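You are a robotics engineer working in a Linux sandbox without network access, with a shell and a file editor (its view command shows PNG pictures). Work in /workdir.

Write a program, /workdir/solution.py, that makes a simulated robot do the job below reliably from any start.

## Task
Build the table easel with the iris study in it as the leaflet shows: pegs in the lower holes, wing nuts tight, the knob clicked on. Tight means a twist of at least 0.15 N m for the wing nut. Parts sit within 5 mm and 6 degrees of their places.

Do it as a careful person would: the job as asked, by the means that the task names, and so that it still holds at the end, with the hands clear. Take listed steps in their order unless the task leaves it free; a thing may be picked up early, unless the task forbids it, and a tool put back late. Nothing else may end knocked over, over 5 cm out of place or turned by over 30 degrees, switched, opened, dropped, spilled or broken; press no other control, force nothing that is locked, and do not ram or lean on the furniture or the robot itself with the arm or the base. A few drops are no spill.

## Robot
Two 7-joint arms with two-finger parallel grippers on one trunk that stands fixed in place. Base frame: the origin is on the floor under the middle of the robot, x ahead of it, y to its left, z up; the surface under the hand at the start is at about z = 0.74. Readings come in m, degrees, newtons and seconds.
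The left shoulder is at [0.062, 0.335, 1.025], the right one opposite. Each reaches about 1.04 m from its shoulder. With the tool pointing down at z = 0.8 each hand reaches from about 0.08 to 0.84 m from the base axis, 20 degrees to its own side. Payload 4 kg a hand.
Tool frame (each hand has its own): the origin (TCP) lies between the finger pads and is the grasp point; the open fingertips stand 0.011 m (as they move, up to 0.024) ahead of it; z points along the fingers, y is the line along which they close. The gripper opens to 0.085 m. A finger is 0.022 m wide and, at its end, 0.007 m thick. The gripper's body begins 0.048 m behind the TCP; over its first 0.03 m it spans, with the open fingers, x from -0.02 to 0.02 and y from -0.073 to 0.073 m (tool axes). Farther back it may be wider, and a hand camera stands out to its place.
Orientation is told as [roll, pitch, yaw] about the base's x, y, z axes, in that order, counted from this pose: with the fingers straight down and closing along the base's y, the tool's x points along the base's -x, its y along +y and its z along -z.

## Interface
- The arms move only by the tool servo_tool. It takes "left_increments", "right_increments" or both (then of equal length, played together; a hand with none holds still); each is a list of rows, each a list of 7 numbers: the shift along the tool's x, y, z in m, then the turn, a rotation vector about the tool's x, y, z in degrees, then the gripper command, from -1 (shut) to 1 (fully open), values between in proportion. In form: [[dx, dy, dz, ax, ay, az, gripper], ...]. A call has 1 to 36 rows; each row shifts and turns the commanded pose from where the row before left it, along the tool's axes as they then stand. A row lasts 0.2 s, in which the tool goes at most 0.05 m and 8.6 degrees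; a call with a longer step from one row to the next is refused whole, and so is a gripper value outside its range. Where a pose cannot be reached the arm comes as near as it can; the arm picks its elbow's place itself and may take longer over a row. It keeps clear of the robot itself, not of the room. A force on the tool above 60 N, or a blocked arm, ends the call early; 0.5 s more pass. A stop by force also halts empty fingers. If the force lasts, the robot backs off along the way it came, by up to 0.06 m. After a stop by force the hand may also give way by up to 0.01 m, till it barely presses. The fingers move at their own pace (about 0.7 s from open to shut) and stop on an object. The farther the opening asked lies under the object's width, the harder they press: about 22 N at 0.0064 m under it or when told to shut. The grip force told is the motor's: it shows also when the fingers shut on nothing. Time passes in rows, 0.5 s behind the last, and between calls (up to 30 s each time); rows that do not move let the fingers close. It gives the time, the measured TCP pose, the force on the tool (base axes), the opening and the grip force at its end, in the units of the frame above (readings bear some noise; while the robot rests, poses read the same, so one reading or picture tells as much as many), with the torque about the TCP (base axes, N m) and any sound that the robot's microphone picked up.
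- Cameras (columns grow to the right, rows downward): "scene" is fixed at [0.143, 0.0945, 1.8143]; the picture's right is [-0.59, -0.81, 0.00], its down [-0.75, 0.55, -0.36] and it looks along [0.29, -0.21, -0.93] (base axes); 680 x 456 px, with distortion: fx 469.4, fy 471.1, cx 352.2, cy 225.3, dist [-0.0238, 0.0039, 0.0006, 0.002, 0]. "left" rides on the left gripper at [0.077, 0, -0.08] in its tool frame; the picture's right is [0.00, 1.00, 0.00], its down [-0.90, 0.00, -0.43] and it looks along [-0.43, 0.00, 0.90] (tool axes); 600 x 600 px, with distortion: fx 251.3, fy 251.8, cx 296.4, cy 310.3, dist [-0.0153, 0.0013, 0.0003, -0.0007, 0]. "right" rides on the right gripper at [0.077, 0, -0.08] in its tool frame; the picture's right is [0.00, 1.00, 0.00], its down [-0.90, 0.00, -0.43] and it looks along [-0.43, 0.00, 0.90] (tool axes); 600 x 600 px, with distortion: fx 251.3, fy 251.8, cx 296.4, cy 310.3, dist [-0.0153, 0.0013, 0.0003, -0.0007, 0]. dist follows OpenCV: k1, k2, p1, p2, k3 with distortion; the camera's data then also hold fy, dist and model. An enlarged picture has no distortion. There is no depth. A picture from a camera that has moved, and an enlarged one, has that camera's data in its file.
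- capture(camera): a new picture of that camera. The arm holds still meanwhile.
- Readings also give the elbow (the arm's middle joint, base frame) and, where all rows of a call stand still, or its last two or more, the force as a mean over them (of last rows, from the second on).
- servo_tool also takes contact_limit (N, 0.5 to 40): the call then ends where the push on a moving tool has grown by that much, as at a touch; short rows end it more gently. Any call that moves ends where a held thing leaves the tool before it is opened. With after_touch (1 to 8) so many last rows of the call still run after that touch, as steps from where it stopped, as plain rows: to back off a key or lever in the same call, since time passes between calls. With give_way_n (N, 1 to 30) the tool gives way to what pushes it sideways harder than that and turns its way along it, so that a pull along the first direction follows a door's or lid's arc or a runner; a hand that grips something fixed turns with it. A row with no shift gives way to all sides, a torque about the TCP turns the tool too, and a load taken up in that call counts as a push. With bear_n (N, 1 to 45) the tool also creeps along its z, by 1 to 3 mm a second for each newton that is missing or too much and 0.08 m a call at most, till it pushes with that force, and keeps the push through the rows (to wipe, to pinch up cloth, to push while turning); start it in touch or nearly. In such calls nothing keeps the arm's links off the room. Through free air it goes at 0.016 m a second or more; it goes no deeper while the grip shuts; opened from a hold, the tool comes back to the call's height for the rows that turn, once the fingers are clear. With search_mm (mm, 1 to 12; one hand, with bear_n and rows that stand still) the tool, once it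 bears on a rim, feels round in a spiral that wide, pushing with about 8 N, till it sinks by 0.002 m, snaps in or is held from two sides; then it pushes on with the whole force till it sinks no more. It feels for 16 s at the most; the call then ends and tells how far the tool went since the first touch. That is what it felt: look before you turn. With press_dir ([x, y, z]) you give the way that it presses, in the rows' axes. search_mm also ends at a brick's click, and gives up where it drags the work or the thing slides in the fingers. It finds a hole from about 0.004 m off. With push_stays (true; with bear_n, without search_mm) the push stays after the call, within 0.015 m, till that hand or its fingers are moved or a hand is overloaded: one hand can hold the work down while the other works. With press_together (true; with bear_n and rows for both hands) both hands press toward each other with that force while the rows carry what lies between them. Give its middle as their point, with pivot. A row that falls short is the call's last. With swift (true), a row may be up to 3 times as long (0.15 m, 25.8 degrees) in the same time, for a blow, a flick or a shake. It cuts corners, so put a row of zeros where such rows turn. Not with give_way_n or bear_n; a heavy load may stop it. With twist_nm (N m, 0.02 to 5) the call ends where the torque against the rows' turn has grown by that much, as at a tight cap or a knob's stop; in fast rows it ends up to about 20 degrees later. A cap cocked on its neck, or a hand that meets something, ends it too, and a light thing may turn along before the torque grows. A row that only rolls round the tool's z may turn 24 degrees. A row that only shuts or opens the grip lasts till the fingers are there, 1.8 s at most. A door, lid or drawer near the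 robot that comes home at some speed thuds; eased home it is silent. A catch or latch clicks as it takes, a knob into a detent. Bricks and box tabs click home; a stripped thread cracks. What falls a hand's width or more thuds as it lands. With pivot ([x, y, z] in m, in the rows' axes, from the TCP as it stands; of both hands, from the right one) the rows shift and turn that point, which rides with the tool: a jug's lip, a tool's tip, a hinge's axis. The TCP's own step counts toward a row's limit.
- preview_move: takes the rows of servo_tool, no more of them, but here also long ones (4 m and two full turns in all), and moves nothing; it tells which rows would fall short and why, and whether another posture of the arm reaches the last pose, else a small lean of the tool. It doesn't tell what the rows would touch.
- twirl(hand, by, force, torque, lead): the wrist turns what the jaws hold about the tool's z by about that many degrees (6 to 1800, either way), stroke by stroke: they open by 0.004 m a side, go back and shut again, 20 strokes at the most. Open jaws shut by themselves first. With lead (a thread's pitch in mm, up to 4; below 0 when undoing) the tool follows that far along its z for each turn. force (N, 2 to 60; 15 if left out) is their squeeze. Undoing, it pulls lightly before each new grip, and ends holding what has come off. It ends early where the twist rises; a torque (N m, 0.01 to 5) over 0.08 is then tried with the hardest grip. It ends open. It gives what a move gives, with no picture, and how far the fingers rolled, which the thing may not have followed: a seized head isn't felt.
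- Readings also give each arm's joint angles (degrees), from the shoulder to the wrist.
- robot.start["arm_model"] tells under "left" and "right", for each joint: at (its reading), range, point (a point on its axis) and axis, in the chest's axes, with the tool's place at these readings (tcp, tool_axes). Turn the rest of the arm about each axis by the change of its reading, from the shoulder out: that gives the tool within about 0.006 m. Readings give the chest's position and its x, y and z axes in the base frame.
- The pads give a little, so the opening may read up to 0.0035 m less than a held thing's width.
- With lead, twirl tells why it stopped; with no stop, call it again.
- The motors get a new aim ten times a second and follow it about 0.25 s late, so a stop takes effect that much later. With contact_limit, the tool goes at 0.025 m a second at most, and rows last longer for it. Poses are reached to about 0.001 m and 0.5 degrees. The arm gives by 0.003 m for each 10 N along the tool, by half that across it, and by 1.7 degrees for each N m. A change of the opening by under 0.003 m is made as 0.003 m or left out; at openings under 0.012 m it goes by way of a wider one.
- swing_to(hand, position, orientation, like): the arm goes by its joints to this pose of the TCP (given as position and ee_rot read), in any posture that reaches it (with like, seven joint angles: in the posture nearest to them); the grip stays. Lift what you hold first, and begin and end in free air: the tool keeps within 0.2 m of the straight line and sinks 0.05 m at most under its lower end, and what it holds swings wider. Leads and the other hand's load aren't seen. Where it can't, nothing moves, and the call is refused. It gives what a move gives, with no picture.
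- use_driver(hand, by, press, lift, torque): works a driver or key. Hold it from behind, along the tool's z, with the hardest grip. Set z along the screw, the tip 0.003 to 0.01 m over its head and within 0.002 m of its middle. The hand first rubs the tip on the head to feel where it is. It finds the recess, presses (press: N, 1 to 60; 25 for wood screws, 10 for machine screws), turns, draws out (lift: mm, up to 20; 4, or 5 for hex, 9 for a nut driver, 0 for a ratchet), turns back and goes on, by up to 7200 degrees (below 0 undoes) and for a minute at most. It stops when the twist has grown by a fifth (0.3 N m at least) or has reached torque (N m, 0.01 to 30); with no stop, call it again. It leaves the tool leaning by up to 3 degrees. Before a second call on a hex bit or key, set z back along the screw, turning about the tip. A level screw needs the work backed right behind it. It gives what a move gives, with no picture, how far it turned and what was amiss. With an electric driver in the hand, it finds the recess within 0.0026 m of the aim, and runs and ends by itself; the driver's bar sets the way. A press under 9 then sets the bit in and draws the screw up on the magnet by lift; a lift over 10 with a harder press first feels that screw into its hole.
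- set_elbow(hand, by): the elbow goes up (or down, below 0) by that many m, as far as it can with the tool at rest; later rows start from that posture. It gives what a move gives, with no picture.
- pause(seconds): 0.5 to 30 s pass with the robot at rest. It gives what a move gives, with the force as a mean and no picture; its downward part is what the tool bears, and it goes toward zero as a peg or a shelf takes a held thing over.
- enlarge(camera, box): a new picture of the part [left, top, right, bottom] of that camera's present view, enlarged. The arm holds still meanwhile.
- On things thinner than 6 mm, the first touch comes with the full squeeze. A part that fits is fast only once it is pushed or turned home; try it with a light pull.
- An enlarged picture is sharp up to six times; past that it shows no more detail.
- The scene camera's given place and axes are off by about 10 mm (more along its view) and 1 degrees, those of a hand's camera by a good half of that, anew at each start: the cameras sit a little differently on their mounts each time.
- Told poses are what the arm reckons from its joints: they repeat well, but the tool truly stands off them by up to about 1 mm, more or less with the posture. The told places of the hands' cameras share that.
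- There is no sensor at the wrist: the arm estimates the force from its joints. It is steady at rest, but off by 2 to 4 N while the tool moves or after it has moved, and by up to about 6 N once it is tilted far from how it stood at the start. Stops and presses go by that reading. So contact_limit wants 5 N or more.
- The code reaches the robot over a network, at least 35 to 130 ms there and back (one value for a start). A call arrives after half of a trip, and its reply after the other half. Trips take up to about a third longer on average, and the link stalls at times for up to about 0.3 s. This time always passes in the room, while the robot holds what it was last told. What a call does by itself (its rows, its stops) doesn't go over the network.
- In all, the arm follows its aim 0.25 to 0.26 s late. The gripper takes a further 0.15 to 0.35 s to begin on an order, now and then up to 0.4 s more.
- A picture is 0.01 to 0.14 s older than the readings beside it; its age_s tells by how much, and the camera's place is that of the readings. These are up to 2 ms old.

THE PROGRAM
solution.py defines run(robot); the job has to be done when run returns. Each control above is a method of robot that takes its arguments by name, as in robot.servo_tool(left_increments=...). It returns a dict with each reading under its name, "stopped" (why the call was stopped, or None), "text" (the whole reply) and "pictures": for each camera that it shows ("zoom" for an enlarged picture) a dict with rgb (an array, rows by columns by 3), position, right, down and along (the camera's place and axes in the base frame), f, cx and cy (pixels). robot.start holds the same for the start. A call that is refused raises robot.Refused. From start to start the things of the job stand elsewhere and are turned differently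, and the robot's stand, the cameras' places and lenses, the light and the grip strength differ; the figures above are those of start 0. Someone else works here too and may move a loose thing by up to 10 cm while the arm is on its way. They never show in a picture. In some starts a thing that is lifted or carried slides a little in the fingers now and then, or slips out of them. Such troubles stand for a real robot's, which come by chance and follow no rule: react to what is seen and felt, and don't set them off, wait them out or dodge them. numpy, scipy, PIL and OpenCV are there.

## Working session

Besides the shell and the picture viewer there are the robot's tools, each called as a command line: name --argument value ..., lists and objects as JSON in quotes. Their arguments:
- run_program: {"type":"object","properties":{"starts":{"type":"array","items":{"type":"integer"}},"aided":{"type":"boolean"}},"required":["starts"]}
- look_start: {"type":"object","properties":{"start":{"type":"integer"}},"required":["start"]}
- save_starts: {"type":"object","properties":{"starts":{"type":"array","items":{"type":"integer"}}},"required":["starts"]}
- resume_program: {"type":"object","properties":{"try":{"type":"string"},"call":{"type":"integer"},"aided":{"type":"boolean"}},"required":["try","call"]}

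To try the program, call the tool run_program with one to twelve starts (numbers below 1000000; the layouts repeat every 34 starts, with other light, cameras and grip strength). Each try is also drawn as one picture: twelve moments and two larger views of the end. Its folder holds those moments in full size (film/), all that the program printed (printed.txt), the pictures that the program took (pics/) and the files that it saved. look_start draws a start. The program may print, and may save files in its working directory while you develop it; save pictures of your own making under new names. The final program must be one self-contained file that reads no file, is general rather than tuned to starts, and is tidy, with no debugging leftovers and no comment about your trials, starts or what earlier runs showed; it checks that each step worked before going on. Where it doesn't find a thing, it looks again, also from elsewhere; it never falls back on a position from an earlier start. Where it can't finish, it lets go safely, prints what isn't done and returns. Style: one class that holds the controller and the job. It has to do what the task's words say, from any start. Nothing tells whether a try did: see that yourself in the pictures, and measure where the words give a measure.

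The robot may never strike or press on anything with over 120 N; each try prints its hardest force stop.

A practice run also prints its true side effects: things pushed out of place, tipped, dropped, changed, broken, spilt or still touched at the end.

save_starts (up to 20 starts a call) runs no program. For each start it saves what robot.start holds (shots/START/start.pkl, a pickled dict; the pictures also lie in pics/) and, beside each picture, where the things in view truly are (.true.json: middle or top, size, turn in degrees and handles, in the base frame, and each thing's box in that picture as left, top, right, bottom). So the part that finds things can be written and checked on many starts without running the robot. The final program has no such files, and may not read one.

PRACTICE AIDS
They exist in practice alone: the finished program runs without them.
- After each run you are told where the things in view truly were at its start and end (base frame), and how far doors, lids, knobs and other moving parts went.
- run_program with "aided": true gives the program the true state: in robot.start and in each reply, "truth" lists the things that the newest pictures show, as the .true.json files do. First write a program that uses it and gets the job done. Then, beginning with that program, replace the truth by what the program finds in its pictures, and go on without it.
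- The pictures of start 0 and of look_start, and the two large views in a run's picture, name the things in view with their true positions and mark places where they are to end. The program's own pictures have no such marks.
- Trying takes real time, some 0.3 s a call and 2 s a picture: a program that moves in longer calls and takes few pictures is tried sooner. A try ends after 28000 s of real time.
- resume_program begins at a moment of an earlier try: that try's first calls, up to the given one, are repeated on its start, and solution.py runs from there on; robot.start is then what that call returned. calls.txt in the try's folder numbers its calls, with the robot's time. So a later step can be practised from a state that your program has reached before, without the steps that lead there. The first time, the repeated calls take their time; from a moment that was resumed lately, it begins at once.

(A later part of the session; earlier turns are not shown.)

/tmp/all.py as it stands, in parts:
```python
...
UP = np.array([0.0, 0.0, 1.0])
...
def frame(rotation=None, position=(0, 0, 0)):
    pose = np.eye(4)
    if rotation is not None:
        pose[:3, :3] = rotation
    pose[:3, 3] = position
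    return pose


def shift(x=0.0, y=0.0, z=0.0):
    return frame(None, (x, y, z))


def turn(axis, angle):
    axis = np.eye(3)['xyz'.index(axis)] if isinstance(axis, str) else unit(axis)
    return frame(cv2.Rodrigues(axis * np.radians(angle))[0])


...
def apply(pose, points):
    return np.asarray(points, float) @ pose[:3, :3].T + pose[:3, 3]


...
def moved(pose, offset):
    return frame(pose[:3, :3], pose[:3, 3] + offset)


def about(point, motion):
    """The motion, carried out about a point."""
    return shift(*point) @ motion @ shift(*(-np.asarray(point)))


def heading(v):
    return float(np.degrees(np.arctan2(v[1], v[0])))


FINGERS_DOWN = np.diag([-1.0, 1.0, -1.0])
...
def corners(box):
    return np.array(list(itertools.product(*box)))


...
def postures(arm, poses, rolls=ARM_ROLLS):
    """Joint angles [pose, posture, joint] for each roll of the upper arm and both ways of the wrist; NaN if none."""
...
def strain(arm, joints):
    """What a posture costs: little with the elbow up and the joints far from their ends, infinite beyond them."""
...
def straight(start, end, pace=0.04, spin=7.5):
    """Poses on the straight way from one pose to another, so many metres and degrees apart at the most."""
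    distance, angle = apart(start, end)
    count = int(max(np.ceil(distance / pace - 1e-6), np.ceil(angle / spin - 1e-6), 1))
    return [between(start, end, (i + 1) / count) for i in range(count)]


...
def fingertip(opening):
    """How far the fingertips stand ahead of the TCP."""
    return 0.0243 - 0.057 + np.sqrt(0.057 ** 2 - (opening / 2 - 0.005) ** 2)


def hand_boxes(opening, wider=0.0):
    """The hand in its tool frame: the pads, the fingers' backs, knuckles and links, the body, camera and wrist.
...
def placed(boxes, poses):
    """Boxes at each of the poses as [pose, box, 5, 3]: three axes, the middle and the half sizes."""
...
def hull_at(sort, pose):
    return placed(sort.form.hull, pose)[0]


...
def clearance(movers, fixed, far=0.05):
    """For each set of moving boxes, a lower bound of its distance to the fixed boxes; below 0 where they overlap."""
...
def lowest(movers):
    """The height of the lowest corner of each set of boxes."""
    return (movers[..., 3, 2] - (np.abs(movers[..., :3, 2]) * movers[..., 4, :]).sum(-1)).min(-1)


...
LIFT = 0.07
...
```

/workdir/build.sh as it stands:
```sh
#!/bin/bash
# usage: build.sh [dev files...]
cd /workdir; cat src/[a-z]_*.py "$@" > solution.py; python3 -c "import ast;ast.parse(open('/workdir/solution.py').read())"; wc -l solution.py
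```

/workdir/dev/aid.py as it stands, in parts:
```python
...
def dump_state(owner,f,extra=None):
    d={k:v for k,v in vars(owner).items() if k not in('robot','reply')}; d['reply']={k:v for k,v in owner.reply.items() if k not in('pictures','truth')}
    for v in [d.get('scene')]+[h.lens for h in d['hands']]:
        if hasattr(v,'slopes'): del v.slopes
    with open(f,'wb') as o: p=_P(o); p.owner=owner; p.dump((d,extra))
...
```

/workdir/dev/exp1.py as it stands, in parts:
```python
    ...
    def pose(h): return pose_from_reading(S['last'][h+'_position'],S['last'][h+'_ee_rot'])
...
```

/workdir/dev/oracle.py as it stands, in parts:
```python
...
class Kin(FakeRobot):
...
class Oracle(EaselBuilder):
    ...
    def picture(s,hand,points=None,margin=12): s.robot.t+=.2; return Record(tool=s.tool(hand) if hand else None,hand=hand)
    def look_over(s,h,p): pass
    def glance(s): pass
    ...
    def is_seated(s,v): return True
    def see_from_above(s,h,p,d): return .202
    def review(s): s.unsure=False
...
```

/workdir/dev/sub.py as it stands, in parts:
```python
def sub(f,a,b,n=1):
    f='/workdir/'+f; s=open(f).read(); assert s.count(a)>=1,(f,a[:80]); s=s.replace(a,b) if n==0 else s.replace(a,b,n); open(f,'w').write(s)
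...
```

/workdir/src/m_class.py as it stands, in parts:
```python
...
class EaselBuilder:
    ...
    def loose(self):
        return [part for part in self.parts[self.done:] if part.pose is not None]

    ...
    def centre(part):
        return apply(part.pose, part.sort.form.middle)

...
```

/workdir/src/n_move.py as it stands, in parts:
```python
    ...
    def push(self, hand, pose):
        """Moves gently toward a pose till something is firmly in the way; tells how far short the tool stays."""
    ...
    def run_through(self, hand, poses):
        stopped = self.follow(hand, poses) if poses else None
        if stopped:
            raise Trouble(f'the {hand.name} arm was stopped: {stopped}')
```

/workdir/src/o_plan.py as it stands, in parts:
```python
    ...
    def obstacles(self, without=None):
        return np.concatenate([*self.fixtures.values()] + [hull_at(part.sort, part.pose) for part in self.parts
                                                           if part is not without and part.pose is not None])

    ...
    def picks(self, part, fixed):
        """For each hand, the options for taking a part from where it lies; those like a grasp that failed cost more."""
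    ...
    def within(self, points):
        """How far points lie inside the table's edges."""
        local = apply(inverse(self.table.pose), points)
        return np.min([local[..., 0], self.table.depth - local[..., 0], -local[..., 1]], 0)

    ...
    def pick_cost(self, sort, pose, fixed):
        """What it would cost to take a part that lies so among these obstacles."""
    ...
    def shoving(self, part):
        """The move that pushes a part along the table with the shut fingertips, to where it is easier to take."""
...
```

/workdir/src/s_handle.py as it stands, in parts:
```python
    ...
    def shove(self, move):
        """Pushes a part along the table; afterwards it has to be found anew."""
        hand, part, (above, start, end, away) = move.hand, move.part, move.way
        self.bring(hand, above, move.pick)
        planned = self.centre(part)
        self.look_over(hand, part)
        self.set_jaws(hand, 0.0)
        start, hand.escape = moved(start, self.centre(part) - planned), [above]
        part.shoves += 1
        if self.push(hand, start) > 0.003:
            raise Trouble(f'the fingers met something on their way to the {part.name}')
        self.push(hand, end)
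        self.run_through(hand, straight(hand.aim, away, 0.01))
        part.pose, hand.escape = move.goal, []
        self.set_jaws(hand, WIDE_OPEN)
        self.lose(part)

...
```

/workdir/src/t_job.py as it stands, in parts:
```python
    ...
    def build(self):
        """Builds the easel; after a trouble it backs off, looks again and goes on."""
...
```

```bash
cd /workdir && cat src/o_plan.py
```

```text
    # ------------------------------------------------------------ choosing grasps

    def obstacles(self, without=None):
        return np.concatenate([*self.fixtures.values()] + [hull_at(part.sort, part.pose) for part in self.parts
                                                           if part is not without and part.pose is not None])

    def standing(self, number):
        """The obstacles that cannot be cleared away when the step of this number is due."""
        boxes = [*self.fixtures.values()] + [hull_at(KINDS[step.name], self.site @ step.seat) for step in LEAFLET[:number]]
        study = self.parts[STUDY]
        return np.concatenate(boxes + ([hull_at(study.sort, study.pose)] if number < STUDY and study.pose is not None else []))

    def options(self, hand, sort, poses, index, fixed, leads=()):
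        """Which of the grasps the hand can have on a part at the pose beside each, and at what cost.

        Without leads, the part goes straight up from the table and so does the empty hand. With them,
        it passes these offsets, and the empty hand may also draw back along the fingers.
        """
        grasps, arm = grasps_of(sort), hand.arm
        tools = poses @ grasps.tool[index]
        on_table, leads = not len(leads), np.array(leads if len(leads) else [LIFT * UP])
        wrists = tools[:, :3, 3] - tools[:, :3, 2] * arm.lengths[2] - arm.shoulder
        far = np.maximum(np.linalg.norm(wrists, axis=1), np.linalg.norm(wrists + leads[-1], axis=1))
        which = np.nonzero((tools[:, 2, 2] < 0.3) & (far < 0.729))[0]
        boxes = placed(grasps.boxes[index[which]], tools[which])
        fine = (lowest(boxes[:, :4]) > self.height + FLOOR_ROOM) & (lowest(boxes[:, 4:]) > self.height + 0.004)
        which, boxes = which[fine], boxes[fine]

        def gaps(boxes, offsets, against, far):
            moving = boxes.copy()
            moving[:, :, 3] += np.reshape(offsets, (-1, 1, 3))
            return clearance(moving, against, far)

        gap = np.full(len(which), 0.006)
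        corners_of_way = np.vstack([np.zeros(3), leads])
        for a, b in zip(corners_of_way, leads):
            for offset in np.linspace(a, b, int(np.linalg.norm(b - a) / 0.022) + 2):
                gap = np.minimum(gap, gaps(boxes, offset, fixed, 0.006))
                which, boxes, gap = which[gap > 0.0008], boxes[gap > 0.0008], gap[gap > 0.0008]
        own = placed(grasps.boxes[index[which]], grasps.tool[index[which]])
        exits = np.full((len(which), 3), np.nan)
        for way in ([UP * np.ones((len(which), 1))] if on_table else [UP * np.ones((len(which), 1)), -tools[which, :3, 2]]):
            free = np.ones(len(which), bool)
            for length in np.array([0.2, 0.5, 1.0]) * LIFT:
                in_part = np.einsum('nji,nj->ni', poses[which, :3, :3], way * length)
                needed = 0.006 if length == LIFT else -0.0003
                free &= gaps(own, in_part, placed(sort.form.body, np.eye(4))[0], 0.007) > needed
                if not on_table:
                    free &= gaps(boxes, way * length, fixed, 0.002) > 0.0008
            exits[free] = way[free] * LIFT
        fine = np.isfinite(exits[:, 0])
        which, gap, exits = which[fine], gap[fine], exits[fine]
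        joints = postures(arm, tools[which])
        cost, ends = strain(arm, joints), []
        for offset in [leads[-1]] + [exits] * (not on_table):
            there = tools[which]
            there[:, :3, 3] += offset
            ends.append(postures(arm, there))
            cost = np.where(np.abs(ends[-1] - joints).max(2) < 70, np.maximum(cost, strain(arm, ends[-1])), np.inf)
        best = np.argsort(cost, 1)[:, :8]
        cost = np.take_along_axis(cost, best, 1)
        cost += ((1 - gap / 0.006) ** 2 * 1.5 + 0.5 * (1 + tools[which, 2, 2]))[:, None]
        fine = np.isfinite(cost[:, 0])
        return Record(hand=hand, which=which[fine], index=index[which][fine], pose=poses[which][fine], exit=exits[fine],
                      cost=cost[fine], joints=np.take_along_axis(ends[0], best[..., None], 1)[fine])

    def all_options(self, hand, sort, poses, index, fixed, leads=()):
        """The options for each of the grasps at each of the poses."""
        poses = np.reshape(poses, (-1, 4, 4))
        return self.options(hand, sort, np.repeat(poses, len(index), 0), np.tile(index, len(poses)), fixed, leads)

    def picks(self, part, fixed):
        """For each hand, the options for taking a part from where it lies; those like a grasp that failed cost more."""
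        grasps = grasps_of(part.sort)
        found = [self.all_options(hand, part.sort, part.pose, np.arange(len(grasps.cost)), fixed) for hand in self.hands]
        for picks, (hand, tool) in itertools.product(found, part.shunned):
            unlike = (grasps.tool[picks.index] - tool)[:, :3] / (0.5, 0.5, 0.5, 0.025)
            picks.cost += (3 if hand is picks.hand else 1) * np.exp(-(unlike ** 2).sum((1, 2)))[:, None]
        return found

    def cheapest(self, part, picks, places, fixed, extra=None):
        """The best move that takes a part by one of the picks and sets it down by one of the places."""
        hand, grasps = picks.hand, grasps_of(part.sort)
        row = np.full(len(grasps.cost), -1)
        row[picks.index] = np.arange(len(picks.index))
        k = np.nonzero(row[places.index] >= 0)[0]
        base = grasps.cost[places.index[k]] + (0 if extra is None else extra[k])
        order = np.argsort(base + places.cost[k, 0] + picks.cost[row[places.index[k]], 0])[:400]
        k, base = k[order], base[order]
        i = row[places.index[k]]
        a, b = np.nan_to_num(picks.joints[i][:, :, None]), np.nan_to_num(places.joints[k][:, None])
        cost = base[:, None, None] + picks.cost[i][:, :, None] + places.cost[k][:, None]
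        cost = cost + np.abs(a - b).max(3) / 150 + 2 * (a[..., 5] * b[..., 5] < 0)
        cost += np.abs(a - self.joints(hand)).max(3) / 400
        for flat in np.argsort(cost, None)[:60]:
            n, p, q = np.unravel_index(flat, cost.shape)
            links = link_boxes(hand.arm, [a[n, p, 0], b[n, 0, q]])[:, 1:]
            if np.isfinite(cost[n, p, q]) and clearance(links, fixed).min() > 0.03 and lowest(links).min() > self.height + 0.03:
                grasp = picks.index[i[n]]
                return Record(part=part, hand=hand, tool=grasps.tool[grasp], width=grasps.width[grasp], pick=a[n, p, 0],
                              place=b[n, 0, q], goal=places.pose[k[n]], exit=places.exit[k[n]], cost=cost[n, p, q],
                              step=None, lean=np.eye(4))
        return None

    @staticmethod
    def varied(sort, index, costs, *rests):
        """Some of the cheapest grasps, all unlike, that suit the part lying in each of these ways."""
        grasps = grasps_of(sort)
        index = index[np.argsort(grasps.cost[index] + costs)]
        for rest in rests:
            tools = rest @ grasps.tool[index]
            index = index[(lowest(placed(grasps.boxes[index], tools)) > FLOOR_ROOM) & (tools[:, 2, 2] < -0.1)]
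        keys = np.round(np.hstack([grasps.tool[index, :3, 2] * 9, grasps.tool[index, :3, 1] * 9,
                                   grasps.tool[index, :3, 3] / 0.05]))
        return index[np.sort(np.unique(keys, axis=0, return_index=True)[1])][:24]

    def seatings(self, hand, step, fixed, index=None):
        """The options for setting a step's part in its seat in the easel."""
        sort, grasps = KINDS[step.name], grasps_of(KINDS[step.name])
        index = np.arange(len(grasps.cost)) if index is None else index
        index = index[grasps.cost[index] < WEAK]
        if step.name == 'nut':
            index = index[grasps.width[index] < 0.02]
        if step.name == 'knob':
            index = index[grasps.tool[index, 2, 2] < -0.85][:400]
        for point in step.sights:
            tools = grasps.tool[index]
            seen = apply(inverse(CAMERA), np.einsum('nji,nj->ni', tools[:, :3, :3], point - tools[:, :3, 3]))
            beside = np.linalg.norm((tools @ CAMERA)[:, :2, 3], axis=1) > 0.045
            index = index[(seen[:, 1] < 0.58 * seen[:, 2]) & (seen[:, 1] > -seen[:, 2]) & beside]
        turns = np.array([turn('z', a) for a in range(0, 360, 15)]) if step.name == 'nut' else sort.alike
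        return self.all_options(hand, sort, self.site @ step.seat @ turns, index, fixed, step.leads @ self.site[:3, :3].T)

    def spots(self, part, rest, fixed):
        """For one free spot on the table after another, the poses that the part may be laid in there."""
        xy = np.stack(np.meshgrid(np.arange(0.24, 0.9, 0.02), np.arange(-0.6, 0.5, 0.02)), -1).reshape(-1, 2)
        points = np.column_stack([xy, np.full(len(xy), self.height + 0.004)])
        fixed = np.concatenate([fixed, self.reserved] + [each.room for each in self.loose() if each is not part])
        dots = placed(np.zeros((1, 3, 2)), np.array([shift(*p) for p in points]))
        room = np.minimum(clearance(dots, fixed, 0.07), self.within(points) - 0.03)
        cost = np.linalg.norm(xy - HANDY, axis=1) / 0.1 - room / 0.025 + np.where(room > 0.025, 0, np.inf)
        while np.isfinite(cost.min()):
            spot = xy[cost.argmin()]
            cost[np.linalg.norm(xy - spot, axis=1) < 0.03] = np.inf
            poses = np.array([shift(*spot, self.height) @ turn('z', yaw) @ rest for yaw in range(0, 360, 20)])
            gap = clearance(placed(part.sort.form.hull, poses), fixed, 0.03)
            edge = np.array([self.within(apply(pose, corners(part.sort.form.bounds))).min() for pose in poses])
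            fine = (gap > 0.016) & (edge > 0.015)
            if fine.any():
                yield poses[fine], (0.03 - gap[fine]) / 0.02

    def within(self, points):
        """How far points lie inside the table's edges."""
        local = apply(inverse(self.table.pose), points)
        return np.min([local[..., 0], self.table.depth - local[..., 0], -local[..., 1]], 0)

    def direct_move(self, part, step, picks, fixed):
        """The best move that takes a part straight to its seat."""
        moves = [self.cheapest(part, pick, self.seatings(pick.hand, step, fixed, pick.index), fixed) for pick in picks]
        move = min(filter(None, moves), key=lambda move: move.cost, default=None)
        if move:
            move.step, move.turn = step, rigid(inverse(self.site @ step.seat) @ move.goal)
        return move

    def next_move(self, part, step):
        """The move that seats a part or, if there is no good one, lays it down so that there will be one."""
        fixed = self.obstacles(part)
        picks = self.picks(part, fixed)
        direct = self.direct_move(part, step, picks, fixed)
        if step.name == 'study' or direct and direct.cost < 6 + 3 * part.layings:
            return direct
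        staged = self.staging(part, step, picks, fixed, fixed)
        return direct if direct and (not staged or staged.cost + 1 > direct.cost) else staged

    def clearing(self, part):
        """The move that lays a part aside for later."""
        fixed, number = self.obstacles(part), self.last_use(part)
        later = np.concatenate([fixed, self.standing(number)])
        return None if number == STUDY else self.staging(part, LEAFLET[number], self.picks(part, fixed), fixed, later)

    @staticmethod
    def last_use(part):
        return max(number for number, step in enumerate(LEAFLET) if step.name == part.name)

    def staging(self, part, step, picks, fixed, later):
        """The best move to a spot on the table from which the part gets on to its seat, among the later obstacles."""
        sort, grasps = part.sort, grasps_of(part.sort)
        every = np.arange(len(grasps.cost))
        seatings = [self.seatings(hand, step, later, every) for hand in self.hands]
        layings = sorted(sort.layings, key=lambda laying: -round(3 * laying[0][2, :3] @ step.seat[2, :3]))
        for rank, (rest, lean) in enumerate(layings):
            firsts = [(pick, self.varied(sort, pick.index, pick.cost[:, 0], rest @ lean)) for pick in picks]
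            seconds = []
            for seating in seatings:
                costs = np.full(len(every), np.inf)
                np.minimum.at(costs, seating.index, grasps.cost[seating.index] + seating.cost[:, 0])
                seconds.append((seating.hand, self.varied(sort, seating.index, seating.cost[:, 0], rest), costs))
            if rank and not any(len(index) for _, index, _ in seconds):
                seconds = [(hand, self.varied(sort, every, 0, rest, layings[0][0]), grasps.cost + 3) for hand in self.hands]
            firsts, seconds = ([entry for entry in entries if len(entry[1])] for entries in (firsts, seconds))
            best, found = None, 0
            for poses, crowding in itertools.islice(self.spots(part, rest, later), 30) if firsts and seconds else ():
                then = np.full(len(poses), np.inf)
                for hand, index, costs in seconds:
                    again = self.all_options(hand, sort, poses, index, later)
                    np.minimum.at(then, again.which // len(index), costs[again.index] + again.cost[:, 0])
                fine = np.isfinite(then)
                for pick, index in firsts if fine.any() else ():
                    places = self.all_options(pick.hand, sort, poses[fine] @ lean, index, fixed)
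                    move = self.cheapest(part, pick, places, fixed, (then + crowding)[fine][places.which // len(index)])
                    if move:
                        found += 1
                        best = move if best is None or move.cost < best.cost else best
                if best and best.cost < 4 + 0.5 * found:
                    break
            if best:
                best.lean = lean
                return best
        return None

    def pick_cost(self, sort, pose, fixed):
        """What it would cost to take a part that lies so among these obstacles."""
        grasps, least = grasps_of(sort), np.inf
        for picks in (self.all_options(hand, sort, pose, np.arange(len(grasps.cost)), fixed) for hand in self.hands):
            cost = grasps.cost[picks.index, None] + picks.cost
            best = np.unravel_index(np.argsort(cost, None)[:200], cost.shape)
            links = link_boxes(picks.hand.arm, np.nan_to_num(picks.joints[best]))[:, 1:]
            least = min(least, cost[best][clearance(links, fixed) > 0.04].min(initial=np.inf))
        return least

    def is_hemmed_in(self, part):
        """Whether a loose part lies where the easel is to stand, or so that it would be hard to take later."""
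        key = np.round(np.array([part.pose, self.site]) / 0.01).tobytes()
        if part.hemmed[0] != key:
            gap = clearance(hull_at(part.sort, part.pose)[None], placed(EASEL_ROOM, self.site)[0])[0]
            now, later = (self.pick_cost(part.sort, part.pose, self.standing(n)) for n in (0, self.last_use(part)))
            part.hemmed = key, gap < 0.006 or later > max(now + 0.8, 3.5)
        return part.hemmed[1]

    def making_room(self, part, attempt, depth=1):
        """The move that clears away a loose part without which the attempt would find a move for this one."""
        others = [each for each in self.loose() if each is not part and each.name != 'study' and each.layings < 4]
        others.sort(key=lambda each: np.linalg.norm(self.centre(each) - self.centre(part)))
        homes = [each.pose for each in others]
        for absent in [[each] for each in others] + [others]:
            for each in absent:
                each.pose = None
            move = attempt()
            for each, home in zip(others, homes):
                each.pose = home
            if move:
                hands = placed(hand_boxes(move.width, FINGER_ROOM), np.array([part.pose, move.goal]) @ move.tool)
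                part.room = np.concatenate([*hands, grown(hull_at(part.sort, move.goal), 0.02)])
                for each in absent:
                    if len(absent) == 1 or clearance(hull_at(each.sort, each.pose)[None], part.room)[0] < 0.005:
                        move = self.clearing(each) or depth and self.making_room(each, lambda: self.clearing(each), 0)
                        if move:
                            return move
        return None

    def shoving(self, part):
        """The move that pushes a part along the table with the shut fingertips, to where it is easier to take."""
        fixed, shut, best = self.obstacles(part), hand_boxes(0.0), None
        tools = np.array([turn('z', yaw) @ turn('y', lean) @ turn('z', roll) @ frame(FINGERS_DOWN) for yaw, lean, roll
                          in itertools.product(range(0, 360, 15), (0, 20, 40, 55), range(0, 360, 90))])
        tools[:, :2, 3] = self.centre(part)[:2] - tools[:, :2, 2] * fingertip(0.0)
        tools[:, 2, 3] = self.height + 0.002 - lowest(placed(shut, tools))
        tools = tools[lowest(placed(shut[:4], tools)) < self.height + 0.004]
        for yaw, length in itertools.product(range(0, 360, 20), (0.05, 0.1)):
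            along, starts = turn('z', yaw)[:3, 0], tools.copy()
            slide = np.array([moved(part.pose, along * way) for way in np.linspace(0.02, length + 0.015, 6)])
            if (clearance(placed(part.sort.form.hull, slide), fixed).min() < 0.006
                    or self.within(apply(slide[-1], corners(part.sort.form.bounds))).min() < 0.04):
                continue
            for _ in range(60):
                starts[clearance(placed(shut, starts), hull_at(part.sort, part.pose)) < 0.005, :3, 3] -= 0.003 * along
            offsets = [LIFT * UP, 0.03 * UP, *np.outer(np.linspace(0, length, 6), along), length * along + LIFT * UP]
            ways = np.array([shift(*offset) @ starts for offset in offsets])
            ways = ways[:, np.min([clearance(placed(shut, poses), fixed, 0.01) for poses in ways], 0) > 0.005]
            goal = moved(part.pose, length * along)
            turned = [about(goal[:3, 3], turn('z', angle)) @ goal for angle in (-40, 0, 40) if part.sort.small or not angle]
            then = np.mean([min(self.pick_cost(part.sort, pose, fixed), 12) for pose in turned]) if ways.size else 12
            for hand in self.hands if then < 12 else ():
                first, *others = (postures(hand.arm, ways[k]) for k in (0, 2, -2, -1))
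                cost = np.max([strain(hand.arm, q) + 99 * ~(np.abs(q - first).max(2) < 60) for q in (first, *others)], 0)
                cost += (then + 10 * length + 3 * np.maximum(-ways[0, :, :3, 2] @ along, 0) + ways[0, :, 2, 2])[:, None]
                i, k = np.unravel_index(cost.argmin(), cost.shape)
                if cost[i, k] < (best.cost if best else 50):
                    best = Record(part=part, hand=hand, way=ways[[0, 2, -2, -1], i], pick=first[i, k], goal=goal,
                                  cost=cost[i, k], tool=None)
        return best

    def plan(self):
        """The next move: one that makes room where room is needed, else one that brings the step's part on."""
        step = LEAFLET[self.done]
        hemmed = sorted(filter(self.is_hemmed_in, self.loose()), key=lambda part: part.name != step.name)
        own = [part for part in hemmed[:1] if part.name == step.name]
        move = first_of(self.clearing(part) for part in hemmed[len(own):] if part.layings < 3)
        if move:
            return move
        twins = [part for part in self.loose() if part.name == step.name]
        moves = [move for move in (self.next_move(part, step) for part in twins) if move]
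        if moves:
            return min(moves, key=lambda move: move.cost + 2 * (move.step is None) - 9 * any(move.part is p for p in own))
        move = (first_of(self.making_room(part, lambda: self.next_move(part, step)) for part in twins)
                or first_of(self.shoving(part) for part in twins + hemmed if part.shoves < 3 and part.name != 'study'))
        if move is None:
            for part in twins:
                self.disbelieve(part)
            raise Trouble(f'there is no way to bring the {step.name} to its seat')
        return move

    # ------------------------------------------------------------ choosing the site

    def from_above(self, point, headings, fixed, opening, rolls=(-180, 180)):
        """The best hand, pose and posture for having the fingertips straight down on a point; None if there is none."""
        poses = np.array([shift(*point) @ turn('z', yaw) @ frame(FINGERS_DOWN) @ shift(0, 0, -fingertip(0.01))
                          for yaw in headings])
        blocked = clearance(placed(hand_boxes(opening)[2:], poses), fixed) < 0.002
        best = Record(cost=np.inf)
        for hand in self.hands:
            joints = postures(hand.arm, shift(0, 0, 0.025) @ poses)
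            cost = strain(hand.arm, joints) + np.abs(np.nan_to_num(joints) - self.joints(hand)).max(2) / 200
            roll = joints[..., 6] * hand.arm.signs[6]
            cost[blocked[:, None] | (roll < rolls[0]) | (roll > rolls[1])] = np.inf
            i, k = np.unravel_index(cost.argmin(), cost.shape)
            if cost[i, k] < best.cost:
                best = Record(cost=cost[i, k], hand=hand, pose=poses[i], joints=joints[i, k])
        return best if np.isfinite(best.cost) else None

    def rehearse(self, budget):
        """What building at the site would cost, as far as the budget goes, and the boxes that the hands would need."""
        total, zones = 0.0, [placed(EASEL_ROOM, self.site)[0]]
        for number in (15, 10, 11, STUDY, 8, 5, 6, 12, 7, 14, 9, 3, 4, 1, 2):
            step, fixed = LEAFLET[number], self.standing(number)
            grasps, part = grasps_of(KINDS[step.name]), self.parts[number]
            if number == STUDY and part.pose is not None:
                move = self.direct_move(part, step, self.picks(part, fixed), fixed)
                total += 0.3 * move.cost if move else 30
                continue
            good = np.nonzero(grasps.cost < 1.6)[0]
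            seatings = [self.seatings(hand, step, fixed, good[::1 + len(good) // 1300 * 2]) for hand in self.hands]
            costs = np.concatenate([grasps.cost[each.index] + each.cost[:, 0] for each in seatings])
            total += 0.3 * np.sort(costs)[:6].mean() if len(costs) else 30
            if len(costs):
                index, pose = (np.concatenate([getattr(each, field) for each in seatings])[costs.argmin()]
                               for field in ('index', 'pose'))
                zones.append(placed(grasps.boxes[index], pose @ grasps.tool[index])[0])
            if not part.fast:
                point = apply(self.site, (step.seat[0, 3], 0, KNOB_TOP if step.name == 'knob' else PADDLE_HEIGHT))
                stand = self.from_above(point, range(0, 360, 45), fixed, CLEAR_OF_WINGS)
                total += 0.5 * stand.cost if stand else 30
            if total > budget:
                break
        zones = np.concatenate(zones)
        return total, zones[lowest(zones[:, None]) < self.height + 0.06]

    def sites(self):
        """Yields the places where the easel might stand, each with the cost of getting the sole there and making room."""
        sole = self.parts[0]
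        others = [hull_at(part.sort, part.pose) for part in self.loose() if part is not sole]

        def in_the_way(poses):
            return sum(clearance(placed(EASEL_ROOM, poses), boxes, 0.01) < 0.006 for boxes in others)

        for pose in sole.pose @ sole.sort.alike if sole.pose[2, 2] > 0.9 else ():
            yield pose, 0.8 * in_the_way(pose)[0]
        poses = np.array([shift(x, y, self.height) @ turn('z', yaw) for x in np.arange(0.36, 0.64, 0.025)
                          for y in np.arange(-0.45, 0.25, 0.025) for yaw in range(-180, 1, 15)])
        poses = poses[[self.within(apply(pose, corners(block(214, (-88, 78), 0)))).min() > 0.03 for pose in poses]]
        room = clearance(placed(EASEL_ROOM, poses), self.standing(0), 0.12)
        effort = 2.5 + 0.8 * in_the_way(poses)
        promise = effort + np.linalg.norm(poses[:, :2, 3] - HANDY, axis=1) / 0.12 - room / 0.05 - poses[:, 0, 1]
        promise[room < 0.03] = np.inf
        for _ in range(8):
            if np.isfinite(promise.min()):
                best = promise.argmin()
                yield poses[best], effort[best]
                promise[np.abs((poses - poses[best]) / (0.6, 0.6, 0.6, 0.06)).max((1, 2)) < 1] = np.inf

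    def choose_site(self):
        """Settles where the easel will stand: where the sole lies, unless another place is worth the work."""
        best = Record(cost=np.inf)
        for self.site, effort in self.sites():
            cost, zones = self.rehearse(best.cost - effort)
            if cost + effort < best.cost:
                best = Record(cost=cost + effort, site=self.site, zones=zones)
        self.site, self.reserved, sole = best.site, best.zones, self.parts[0]
        if min(np.abs(self.site - pose).max() for pose in sole.pose @ sole.sort.alike) < 1e-6:
            sole.pose, self.done = self.site, 1
```

```bash
cd /workdir && sed -i 's/def look_over(s,h,p): pass/def look_over(s,h,p): return True/; s/def see_from_above(s,h,p,d): return .202/def see_from_above(s,h,p): return .202/' dev/oracle.py && cat dev/load.py && export OMP_NUM_THREADS=1 && (python3 dev/oracle.py 3,8,0,1,2,4,5,6 > /tmp/o1.txt 2>&1 & python3 dev/oracle.py 11,29,7,9,10,12,13 > /tmp/o2.txt 2>&1; wait); cat /tmp/o1.txt /tmp/o2.txt
```

```text
import sys,pickle,time,glob,json
sys.path.insert(0,'/workdir/dev')
_src=''.join(open(f).read() for f in sorted(glob.glob('/workdir/src/[a-z]_*.py')))
open('/tmp/all.py','w').write(_src)
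exec(compile(_src,'/tmp/all.py','exec'))
exec(open('/workdir/dev/aid.py').read())
np.set_printoptions(precision=4,suppress=True,linewidth=160)
The easel is built.
== 3 site [0.51 0.03] -60 t=848 calls=422 swings=14 short=0 cpu=27 foot>:l0.7 clamp>:r0.6 sole:r0.8 foot:r0.6 foot:l0.8 upright:l2.0 upright>:r3.8 upright:l2.4 peg:l2.5 peg:r2.3* trough:l1.2* ledge>:r6.2 ledge:r2.3* rail:r1.0* nut>:r2.2 nut:r0.8* nut>:r8.0 nut>:r2.8 nut:r0.8* mast:l3.0* study:l1.2** clamp:l0.5 knob:r1.3
The easel is built.
== 8 site [0.58 0.15] -120 t=933 calls=455 swings=20 short=0 cpu=26 foot>:r0.9 upright>:l1.7 mast>:l3.4 nut>:r1.6 sole>:r5.0 sole:r0.5 foot:r0.6 foot:r2.6* upright:l2.5 peg>:r3.0 upright>:r3.3 upright:l3.0 peg:l2.7 peg:l2.5 trough:l0.6* ledge>:r7.1 ledge:l4.0* rail:r2.2* nut:l0.7* nut>:l1.7 nut:l0.9* mast:l3.2* study:l1.5* clamp:l0.9* knob:l1.3
The easel is built.
== 0 site [ 0.48 -0.12] -90 t=799 calls=400 swings=18 short=0 cpu=24 nut>:r3.0 clamp>:r0.5 knob>:l4.1 foot:r0.6 foot:r0.8 upright:l2.2 upright>:r2.4 upright:l2.5 peg:l3.0 peg:r4.7* trough:l0.9* ledge:r3.3* rail:r2.3* nut:r0.6* nut>:l1.6 nut:r0.8* mast:l2.9* study:l1.2** clamp:r0.6* knob:l1.3
The easel is built.
== 1 site [ 0.57 -0.09] -50 t=778 calls=384 swings=9 short=0 cpu=15 nut>:l5.5 clamp>:r1.2 foot:r0.4 foot:r0.4 upright:l2.1 upright:r5.1 peg:r2.2 peg:r2.2 trough:r1.6* ledge:r4.4* rail:r1.0* nut>:r2.6 nut:r0.6* nut>:l3.3 nut:r0.9* mast:l2.6* study:l1.3** clamp:r0.8* knob:r1.2
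The easel is built.
== 2 site [ 0.61 -0.15] -30 t=875 calls=423 swings=21 short=0 cpu=19 peg>:l3.7 peg>:r3.1 nut>:r1.7 sole:r0.9 foot:r0.3 foot:r0.4 upright:l2.4 upright>:r2.3 upright:r2.3 peg:l2.8 peg:r2.8 trough:r0.8* ledge>:r4.7 ledge:l4.5* rail:r1.1* nut:r0.7* nut>:r6.4 nut>:r3.4 nut:r1.0* mast:l1.9 study:l1.4** clamp:r0.6* knob:r1.3
The easel is built.
== 4 site [ 0.58 -0.01] -48 t=778 calls=393 swings=18 short=0 cpu=17 peg>:r2.5 foot:l0.4 foot:r0.4 upright:l2.4 upright>:r3.2 upright:r3.0 peg:r2.5* peg:r2.5 trough:l1.1* ledge:r6.0* rail:r1.0* nut>:r1.8 nut:r0.8* nut>:r5.4 nut>:l2.4 nut:r1.1* mast:l2.7* study:l1.4** clamp:l0.5 knob:l1.4
The easel is built.
== 5 site [ 0.58 -0.05] -45 t=814 calls=400 swings=17 short=0 cpu=25 nut>:r2.1 clamp>:l1.2 sole:l0.3 foot:l0.2 foot:r1.7 upright:l2.8 upright:r4.9 peg:r2.3 peg:r2.3 trough:r0.9* mast>:l2.7 ledge>:r5.9 ledge:l3.5* rail:r1.5* nut:r0.8* nut>:r4.4 nut:r1.4* mast:l3.1 study:l1.3** clamp:l0.8 knob:l1.6
The easel is built.
== 6 site [ 0.62 -0.07] -46 t=864 calls=429 swings=14 short=0 cpu=22 peg>:r2.6 clamp>:r0.4 foot:r0.9 foot:r0.2 upright:l2.1 upright>:r3.6 upright:r2.7 peg:r2.4 peg:l2.6 trough:r1.0* ledge>:r5.2 ledge:l3.6* rail:r1.6* nut>:r5.3 nut>:r2.6 nut:r0.6* nut>:r8.1 nut>:l3.3 nut:r1.9* mast:l2.5* study:l1.3** clamp:r1.4* knob:r1.5
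With 11 parts in place: there is no way to bring the nut to its seat.
With 11 parts in place: 'types.SimpleNamespace' object has no attribute 'maps'.
With 11 parts in place: 'types.SimpleNamespace' object has no attribute 'maps'.
With 11 parts in place: 'types.SimpleNamespace' object has no attribute 'maps'.
With 11 parts in place: 'types.SimpleNamespace' object has no attribute 'maps'.
With 11 parts in place: 'types.SimpleNamespace' object has no attribute 'maps'.
With 11 parts in place: 'types.SimpleNamespace' object has no attribute 'maps'.
With 11 parts in place: 'types.SimpleNamespace' object has no attribute 'maps'.
With 11 parts in place: 'types.SimpleNamespace' object has no attribute 'maps'.
With 11 parts in place: 'types.SimpleNamespace' object has no attribute 'maps'.
With 11 parts in place: 'types.SimpleNamespace' object has no attribute 'maps'.
With 11 parts in place: 'types.SimpleNamespace' object has no attribute 'maps'.
With 11 parts in place: 'types.SimpleNamespace' object has no attribute 'maps'.
With 11 parts in place: 'types.SimpleNamespace' object has no attribute 'maps'.
With 11 parts in place: 'types.SimpleNamespace' object has no attribute 'maps'.
Not done: nut, mast, study, clamp, knob.
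== 11 site [ 0.56 -0.  ] -120 t=587 calls=287 swings=16 short=0 cpu=40 foot>:l1.2 nut>:l2.7 knob>:r2.5 sole:r0.8 foot:r1.4 foot:l2.4 upright>:r2.7 upright:l2.6 upright>:l2.7 upright:r1.5 peg:l2.4 peg:l2.5 trough:l0.6* ledge>:r5.0 ledge:l4.5* rail:r1.5* nut:l1.0*
The easel is built.
== 29 site [0.56 0.08] -135 t=795 calls=390 swings=18 short=0 cpu=20 foot>:l1.2 sole:r2.5 foot:l1.0 foot:l0.8 upright:l2.4 upright>:r4.2 upright:r2.5 peg:l2.6 peg:l3.2 trough:l0.6* ledge:l3.7* rail:r1.3* nut>:r1.5 nut:l0.7* nut>:r2.0 nut:r0.7* mast:l2.4* study:l1.6* clamp:l1.4* knob:r1.5
The easel is built.
== 7 site [ 0.51 -0.  ] 0 t=813 calls=401 swings=22 short=0 cpu=25 sole:r0.6 foot:r0.2 foot:r0.4 upright:l2.0 upright>:r3.3 upright:l2.1 peg:r2.6 peg:r2.8 trough:l0.8* ledge>:r6.7 ledge:r3.4* rail:r1.2* nut>:r2.3 nut:l0.7* nut>:l3.4 nut:r1.1* mast:l2.4* study:l1.7** clamp:r0.7* knob:r1.1
The easel is built.
== 9 site [0.61 0.07] -135 t=847 calls=430 swings=14 short=0 cpu=23 foot>:l1.1 peg>:r2.5 nut>:l2.4 clamp>:r1.8 sole:l0.8 foot:l0.3 foot:l1.2 upright:l2.2 upright>:r3.9 upright:l3.3 peg:r3.2 peg:r3.1 trough:l0.7* rail>:r3.6 ledge>:r4.5 ledge:l3.5* rail:l1.8* nut:l1.3* nut>:l1.7 nut:l0.7* mast:l2.4** study:l2.4* clamp:l1.2 knob:l1.3
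The easel is built.
== 10 site [ 0.58 -0.05] -60 t=793 calls=393 swings=19 short=0 cpu=20 sole:r0.7 foot:r0.2 foot:l0.6 upright:l2.1 upright>:r4.1 upright:r3.9 peg:r2.6 peg:r2.9 trough:l1.1* ledge:r4.2* rail:r1.1* nut>:l3.5 nut:l0.7* nut>:l6.5 nut>:l3.7 nut:r1.0* mast:l2.3* study:l1.3** clamp:r0.7* knob:r1.5
The easel is built.
== 12 site [ 0.59 -0.  ] -105 t=826 calls=418 swings=8 short=0 cpu=25 foot>:l2.5 foot>:r0.8 sole:r0.7 foot:r0.5 foot:r1.2 upright:l3.1 upright>:r2.5 upright:l1.9 peg:r3.6 peg:r2.9 trough:l0.7* rail>:r2.8 ledge>:r4.0 ledge:r2.4* rail:r1.1* nut>:l2.0 nut:l0.8* nut>:l3.0 nut:r0.7* mast:l2.5* study:l1.4** clamp:l0.7* knob:r1.5
The easel is built.
== 13 site [0.59 0.02] -120 t=831 calls=406 swings=20 short=0 cpu=22 sole:r0.5 foot:r0.6 foot:r0.8 upright:l3.4 upright>:r2.4 upright:l2.2 peg:l2.5 peg:l2.6 trough:l0.7* ledge:r2.8* rail:r1.7* nut>:r4.1 nut:l1.0* nut>:l4.8 nut>:r2.2 nut:l0.8* mast>:l2.6 mast:r2.8* study:l1.6** clamp:r1.0* knob:r1.5
```

```bash
cd /workdir && cat > /tmp/t11.py <<'E'
exec(open('/workdir/dev/oracle.py').read().split("if __name__")[0])
n=11
s=Oracle(Kin(n)); s.n=n; s.t0=time.time(); s.log=[]; s.verbose=False
class Stop(BaseException): pass
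old=s.disbelieve
def d(p): raise Stop()
s.disbelieve=d
try: s.build()
except Stop: pass
dump_state(s,'/tmp/s11.pkl') if 0 else None
for p in s.loose(): print(p.name,s.centre(p),heading(p.pose[:3,0]),p.pose[2,:3], s.within(s.centre(p)))
nut=[p for p in s.loose() if p.name=='nut'][0]
fixed=s.obstacles(nut)
for h in s.hands: print(h.name,np.linalg.norm(s.centre(nut)-h.arm.shoulder))
pk=s.picks(nut,fixed); print([len(p.index) for p in pk])
pk=s.picks(nut,fixed[:0]); print([len(p.index) for p in pk])
for k,v in s.fixtures.items(): print(k,clearance(hull_at(nut.sort,nut.pose)[None],v,.3))
for p in s.parts:
    if p is not nut: print(p.name,clearance(hull_at(nut.sort,nut.pose)[None],hull_at(p.sort,p.pose),.3))
print(s.shoving(nut))
E
OMP_NUM_THREADS=1 python3 /tmp/t11.py
```

```text
nut [0.784  0.173  0.7465] 72.0 [0. 1. 0.] 0.21387839371614836
mast [0.512 0.202 0.752] -134.0 [1. 0. 0.] 0.12102647256763527
study [0.701  0.185  0.8195] -42.0 [0. 0. 1.] 0.2629029608601814
clamp [0.431 0.038 0.749] -139.0 [0. 0. 1.] 0.09530738154268167
knob [ 0.56  -0.14   0.748] 160.0 [0. 0. 1.] 0.05684976244080345
left 0.791452121103987
right 0.9244590093671001
[0, 0]
[10, 3]
robot [0.3]
leaflet [0.0409]
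wall [0.1948]
rack [0.0303]
sole [0.1403]
foot [0.1603]
foot [0.3]
upright [0.1663]
upright [0.3]
peg [0.1683]
peg [0.3]
trough [0.1803]
ledge [0.1503]
rail [0.177]
nut [0.189]
mast [0.2019]
study [0.0286]
clamp [0.3]
knob [0.3]
None
```

View /workdir/shots/11/pics/000_scene.png

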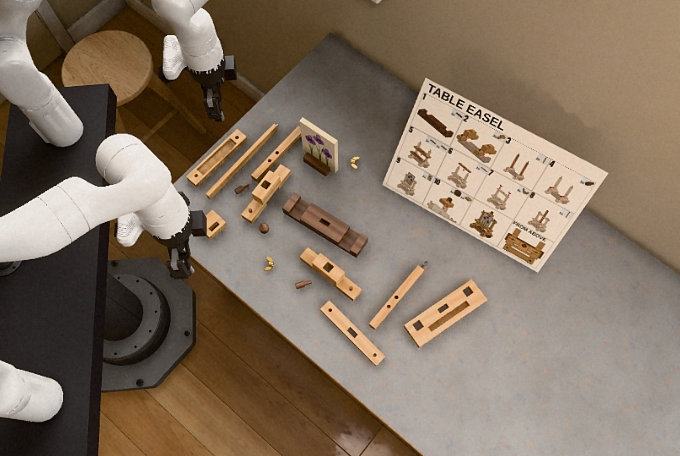

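```bash
cd /workdir && cat >> /tmp/t11.py <<'E'
self=s; part=nut
fixed, shut, best = self.obstacles(part), hand_boxes(0.0), None
combos=np.array(list(itertools.product(range(0, 360, 15), (0, 10,20,30, 40, 50,60), range(0, 360, 45))))
tools = np.array([turn('z', yaw) @ turn('y', lean) @ turn('z', roll) @ frame(FINGERS_DOWN) for yaw, lean, roll in combos])
tools[:, :2, 3] = self.centre(part)[:2] - tools[:, :2, 2] * fingertip(0.0)
tools[:, 2, 3] = self.height + 0.002 - lowest(placed(shut, tools))
k=lowest(placed(shut[:4], tools)) < self.height + 0.004
print(k.sum(),len(k)); tools=tools[k]; combos=combos[k]
for yaw, length in itertools.product(range(0, 360, 20), (0.03,0.05, 0.1)):
    along, starts = turn('z', yaw)[:3, 0], tools.copy()
    slide = np.array([moved(part.pose, along * way) for way in np.linspace(0.02, length + 0.015, 6)])
    if (clearance(placed(part.sort.form.hull, slide), fixed).min() < 0.006
            or self.within(apply(slide[-1], corners(part.sort.form.bounds))).min() < 0.04):
        continue
    for _ in range(60):
        starts[clearance(placed(shut, starts), hull_at(part.sort, part.pose)) < 0.005, :3, 3] -= 0.003 * along
    offsets = [LIFT * UP, 0.03 * UP, *np.outer(np.linspace(0, length, 6), along), length * along + LIFT * UP]
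    ways = np.array([shift(*offset) @ starts for offset in offsets])
    ok=np.min([clearance(placed(shut, poses), fixed, 0.01) for poses in ways], 0) > 0.005
    ways = ways[:, ok]
    goal = moved(part.pose, length * along)
    turned = [about(goal[:3, 3], turn('z', angle)) @ goal for angle in (-40, 0, 40) if part.sort.small or not angle]
    th=[min(self.pick_cost(part.sort, pose, fixed), 12) for pose in turned]
    out=[]
    for hand in self.hands if ok.any() else ():
        first, *others = (postures(hand.arm, ways[k]) for k in (0, 2, -2, -1))
        cost = np.max([strain(hand.arm, q) + 99 * ~(np.abs(q - first).max(2) < 60) for q in (first, *others)], 0)
        out.append((round(cost.min(),1),combos[ok][cost.min(1).argmin()].tolist()))
    print(yaw,length,ok.sum(),np.round(th,1),out)
E
OMP_NUM_THREADS=1 python3 /tmp/t11.py | tail -30
```

```text
knob [0.3]
None
1104 1344
20 0.03 0 [12.  12.   3.6] []
20 0.05 0 [12 12 12] []
40 0.03 1 [12.  12.   3.7] [(np.float64(inf), [270, 50, 225]), (np.float64(inf), [270, 50, 225])]
40 0.05 0 [ 0.7 12.  12. ] []
40 0.1 0 [12.   0.8 12. ] []
60 0.03 7 [12.  12.   3.6] [(np.float64(inf), [255, 40, 90]), (np.float64(inf), [255, 40, 90])]
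60 0.05 1 [ 0.7 12.  12. ] [(np.float64(inf), [270, 40, 90]), (np.float64(inf), [270, 40, 90])]
60 0.1 0 [3.8 0.7 0.7] []
80 0.03 8 [12.  12.   3.6] [(np.float64(inf), [255, 40, 90]), (np.float64(inf), [255, 40, 90])]
80 0.05 1 [ 0.7 12.   0.9] [(np.float64(inf), [270, 40, 90]), (np.float64(inf), [270, 40, 90])]
80 0.1 0 [0.6 0.6 0.6] []
100 0.03 8 [12 12 12] [(np.float64(inf), [255, 40, 90]), (np.float64(inf), [255, 40, 90])]
100 0.05 2 [ 3.5 12.   2.7] [(np.float64(inf), [285, 30, 90]), (np.float64(inf), [285, 30, 90])]
100 0.1 0 [0.3 0.6 0.5] []
120 0.03 9 [12 12 12] [(np.float64(inf), [255, 40, 90]), (np.float64(inf), [255, 40, 90])]
120 0.05 3 [12.  12.   0.8] [(np.float64(inf), [270, 40, 90]), (np.float64(inf), [270, 40, 90])]
120 0.1 0 [ 0.7 12.   0. ] []
240 0.03 3 [12.   4.5 12. ] [(np.float64(0.0), [120, 40, 90]), (np.float64(inf), [105, 30, 90])]
240 0.05 0 [12.   4.1 12. ] []
240 0.1 0 [ 1.2  3.6 12. ] []
260 0.03 2 [12.   3.8 12. ] [(np.float64(0.0), [105, 30, 90]), (np.float64(inf), [105, 30, 90])]
260 0.05 0 [12.   3.6 12. ] []
260 0.1 0 [ 3.6  0.6 12. ] []
280 0.03 3 [12.   3.8 12. ] [(np.float64(0.0), [105, 30, 90]), (np.float64(inf), [75, 20, 270])]
280 0.05 0 [12.   3.6 12. ] []
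280 0.1 0 [3.6 0.7 0.7] []
300 0.03 4 [12.   3.8 12. ] [(np.float64(0.0), [105, 30, 90]), (np.float64(inf), [105, 30, 90])]
```

```bash
cd /workdir && cat dev/sub.py && cat > /tmp/e.py <<'E'
exec(open('/workdir/dev/sub.py').read())
sub('src/o_plan.py',"itertools.product(range(0, 360, 15), (0, 20, 40, 55), range(0, 360, 90))])","itertools.product(range(0, 360, 15), (0, 15, 30, 40, 55), range(0, 360, 90))])")
sub('src/o_plan.py',"itertools.product(range(0, 360, 20), (0.05, 0.1)):","itertools.product(range(0, 360, 20), (0.03, 0.05, 0.08, 0.11)):")
sub('src/o_plan.py',"*np.outer(np.linspace(0, length, 6), along), length * along + LIFT * UP]","*np.outer(np.linspace(0, length, 6), along)]")
sub('src/o_plan.py',"for k in (0, 2, -2, -1))","for k in (0, 2, -1))")
sub('src/o_plan.py',"way=ways[[0, 2, -2, -1], i]","way=ways[[0, 2, -1], i]")
sub('src/s_handle.py',"(above, start, end, away) = ","(above, start, end) = ")
sub('src/s_handle.py',"""        self.push(hand, end)
        self.run_through(hand, straight(hand.aim, away, 0.01))
""","""        hand.escape = [start, above]
        self.push(hand, end)
        self.run_through(hand, straight(hand.aim, start, 0.02) + straight(start, above, 0.02))
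""")
E
python3 /tmp/e.py; OMP_NUM_THREADS=1 python3 dev/oracle.py 11 v | tail -22
```

```text
def sub(f,a,b,n=1):
    f='/workdir/'+f; s=open(f).read(); assert s.count(a)>=1,(f,a[:80]); s=s.replace(a,b) if n==0 else s.replace(a,b,n); open(f,'w').write(s)
def method(f,name,new):
    """replaces a def (method or function) by new text"""
    import re
    f='/workdir/'+f; s=open(f).read()
    m=re.search(r'^( *)(@staticmethod\n *)?def '+name+r'\(',s,re.M); assert m,name
    ind=len(m.group(1)); rest=s[m.end():]
    e=re.search(r'\n\n+(?= {0,%d}\S)'%ind,rest); end=m.end()+(e.start()+1 if e else len(rest))
    s=s[:m.start()]+new.strip('\n')+'\n'+s[end:]; open(f,'w').write(s)
   t=362 ledge right stage 5.02 (0.946,-0.225,0.763) tilt 45 dir 29 camup 0.7 | (0.734,-0.062,0.763) tilt 45 dir 20 camup 0.7 cpu 21.8
   t=390 ledge left seat 4.51 (0.655,-0.091,0.763) tilt 45 dir 20 camup 0.7 | (0.596,0.084,0.840) tilt 45 dir -120 camup 0.7 cpu 22.1
        insight [32.  40.3  0.   1.1] peeks 1
   t=437 rail right seat 1.49 (0.748,-0.258,0.766) tilt 0 dir 129 camup 0.0 | (0.553,-0.012,0.956) tilt 0 dir 60 camup 0.0 cpu 22.6
        insight [0. 0. 0. 0.] peeks 1
   t=473 nut left seat 1.0 (0.360,0.100,0.767) tilt 0 dir 0 camup 0.0 | (0.595,0.061,0.975) tilt 0 dir 0 camup 0.0 cpu 23.0
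        insight [ 2.6 20.2] peeks 1
   shove nut left 8.684383341462873 (0.776,0.211,0.766) tilt 30 dir -75 camup 0.0 (0.781,0.182,0.766) tilt 30 dir -75 camup 0.0 cpu 79.2
   t=594 nut right stage 9.02 (0.782,0.136,0.768) tilt 45 dir 72 camup 0.7 | (0.711,-0.236,0.768) tilt 45 dir 0 camup 0.7 cpu 79.6
   t=625 nut right stage 2.43 (0.720,-0.258,0.762) tilt 60 dir 90 camup 0.9 | (0.645,-0.123,0.766) tilt 30 dir 10 camup -0.5 cpu 79.9
   t=647 nut right seat 0.67 (0.660,-0.120,0.767) tilt 0 dir 0 camup 0.0 | (0.525,-0.061,0.975) tilt 0 dir 0 camup 0.0 cpu 80.0
        insight [ 0.1 20. ] peeks 1
   t=750 mast left seat 4.04 (0.577,0.269,0.769) tilt 30 dir -134 camup -0.5 | (0.568,0.014,0.970) tilt 60 dir -120 camup 0.9 cpu 80.5
        insight [ 2.8 26.3] peeks 1
   t=801 study left seat 1.37 (0.673,0.211,0.899) tilt 15 dir -42 camup 0.3 | (0.561,0.044,0.975) tilt 15 dir -120 camup 0.3 cpu 81.0
        insight [ 0.  28.1] peeks 2
   t=835 clamp left seat 0.66 (0.426,0.033,0.763) tilt 0 dir 41 camup -0.0 | (0.547,-0.000,0.987) tilt 0 dir 60 camup -0.0 cpu 81.6
        insight [ 0.1 23.7] peeks 1
   t=865 knob left seat 1.32 (0.560,-0.140,0.766) tilt 0 dir -110 camup 0.0 | (0.560,-0.000,1.022) tilt 0 dir -120 camup 0.0 cpu 81.9
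        insight [15.8 53.9] peeks 0
The easel is built.
== 11 site [ 0.56 -0.  ] -120 t=899 calls=446 swings=21 short=0 cpu=82 foot>:l1.2 nut>:l2.7 knob>:r2.5 sole:r0.8 foot:r1.4 foot:l2.4 upright>:r2.7 upright:l2.6 upright>:l2.7 upright:r1.5 peg:l2.4 peg:l2.5 trough:l0.6* ledge>:r5.0 ledge:l4.5* rail:r1.5* nut:l1.0* nut~:l8.7 nut>:r9.0 nut>:r2.4 nut:r0.7* mast:l4.0* study:l1.4** clamp:l0.7* knob:l1.3
```

```bash
cd /workdir && ./build.sh dev/aid.py dev/log.py
```

```text
2749 solution.py
```

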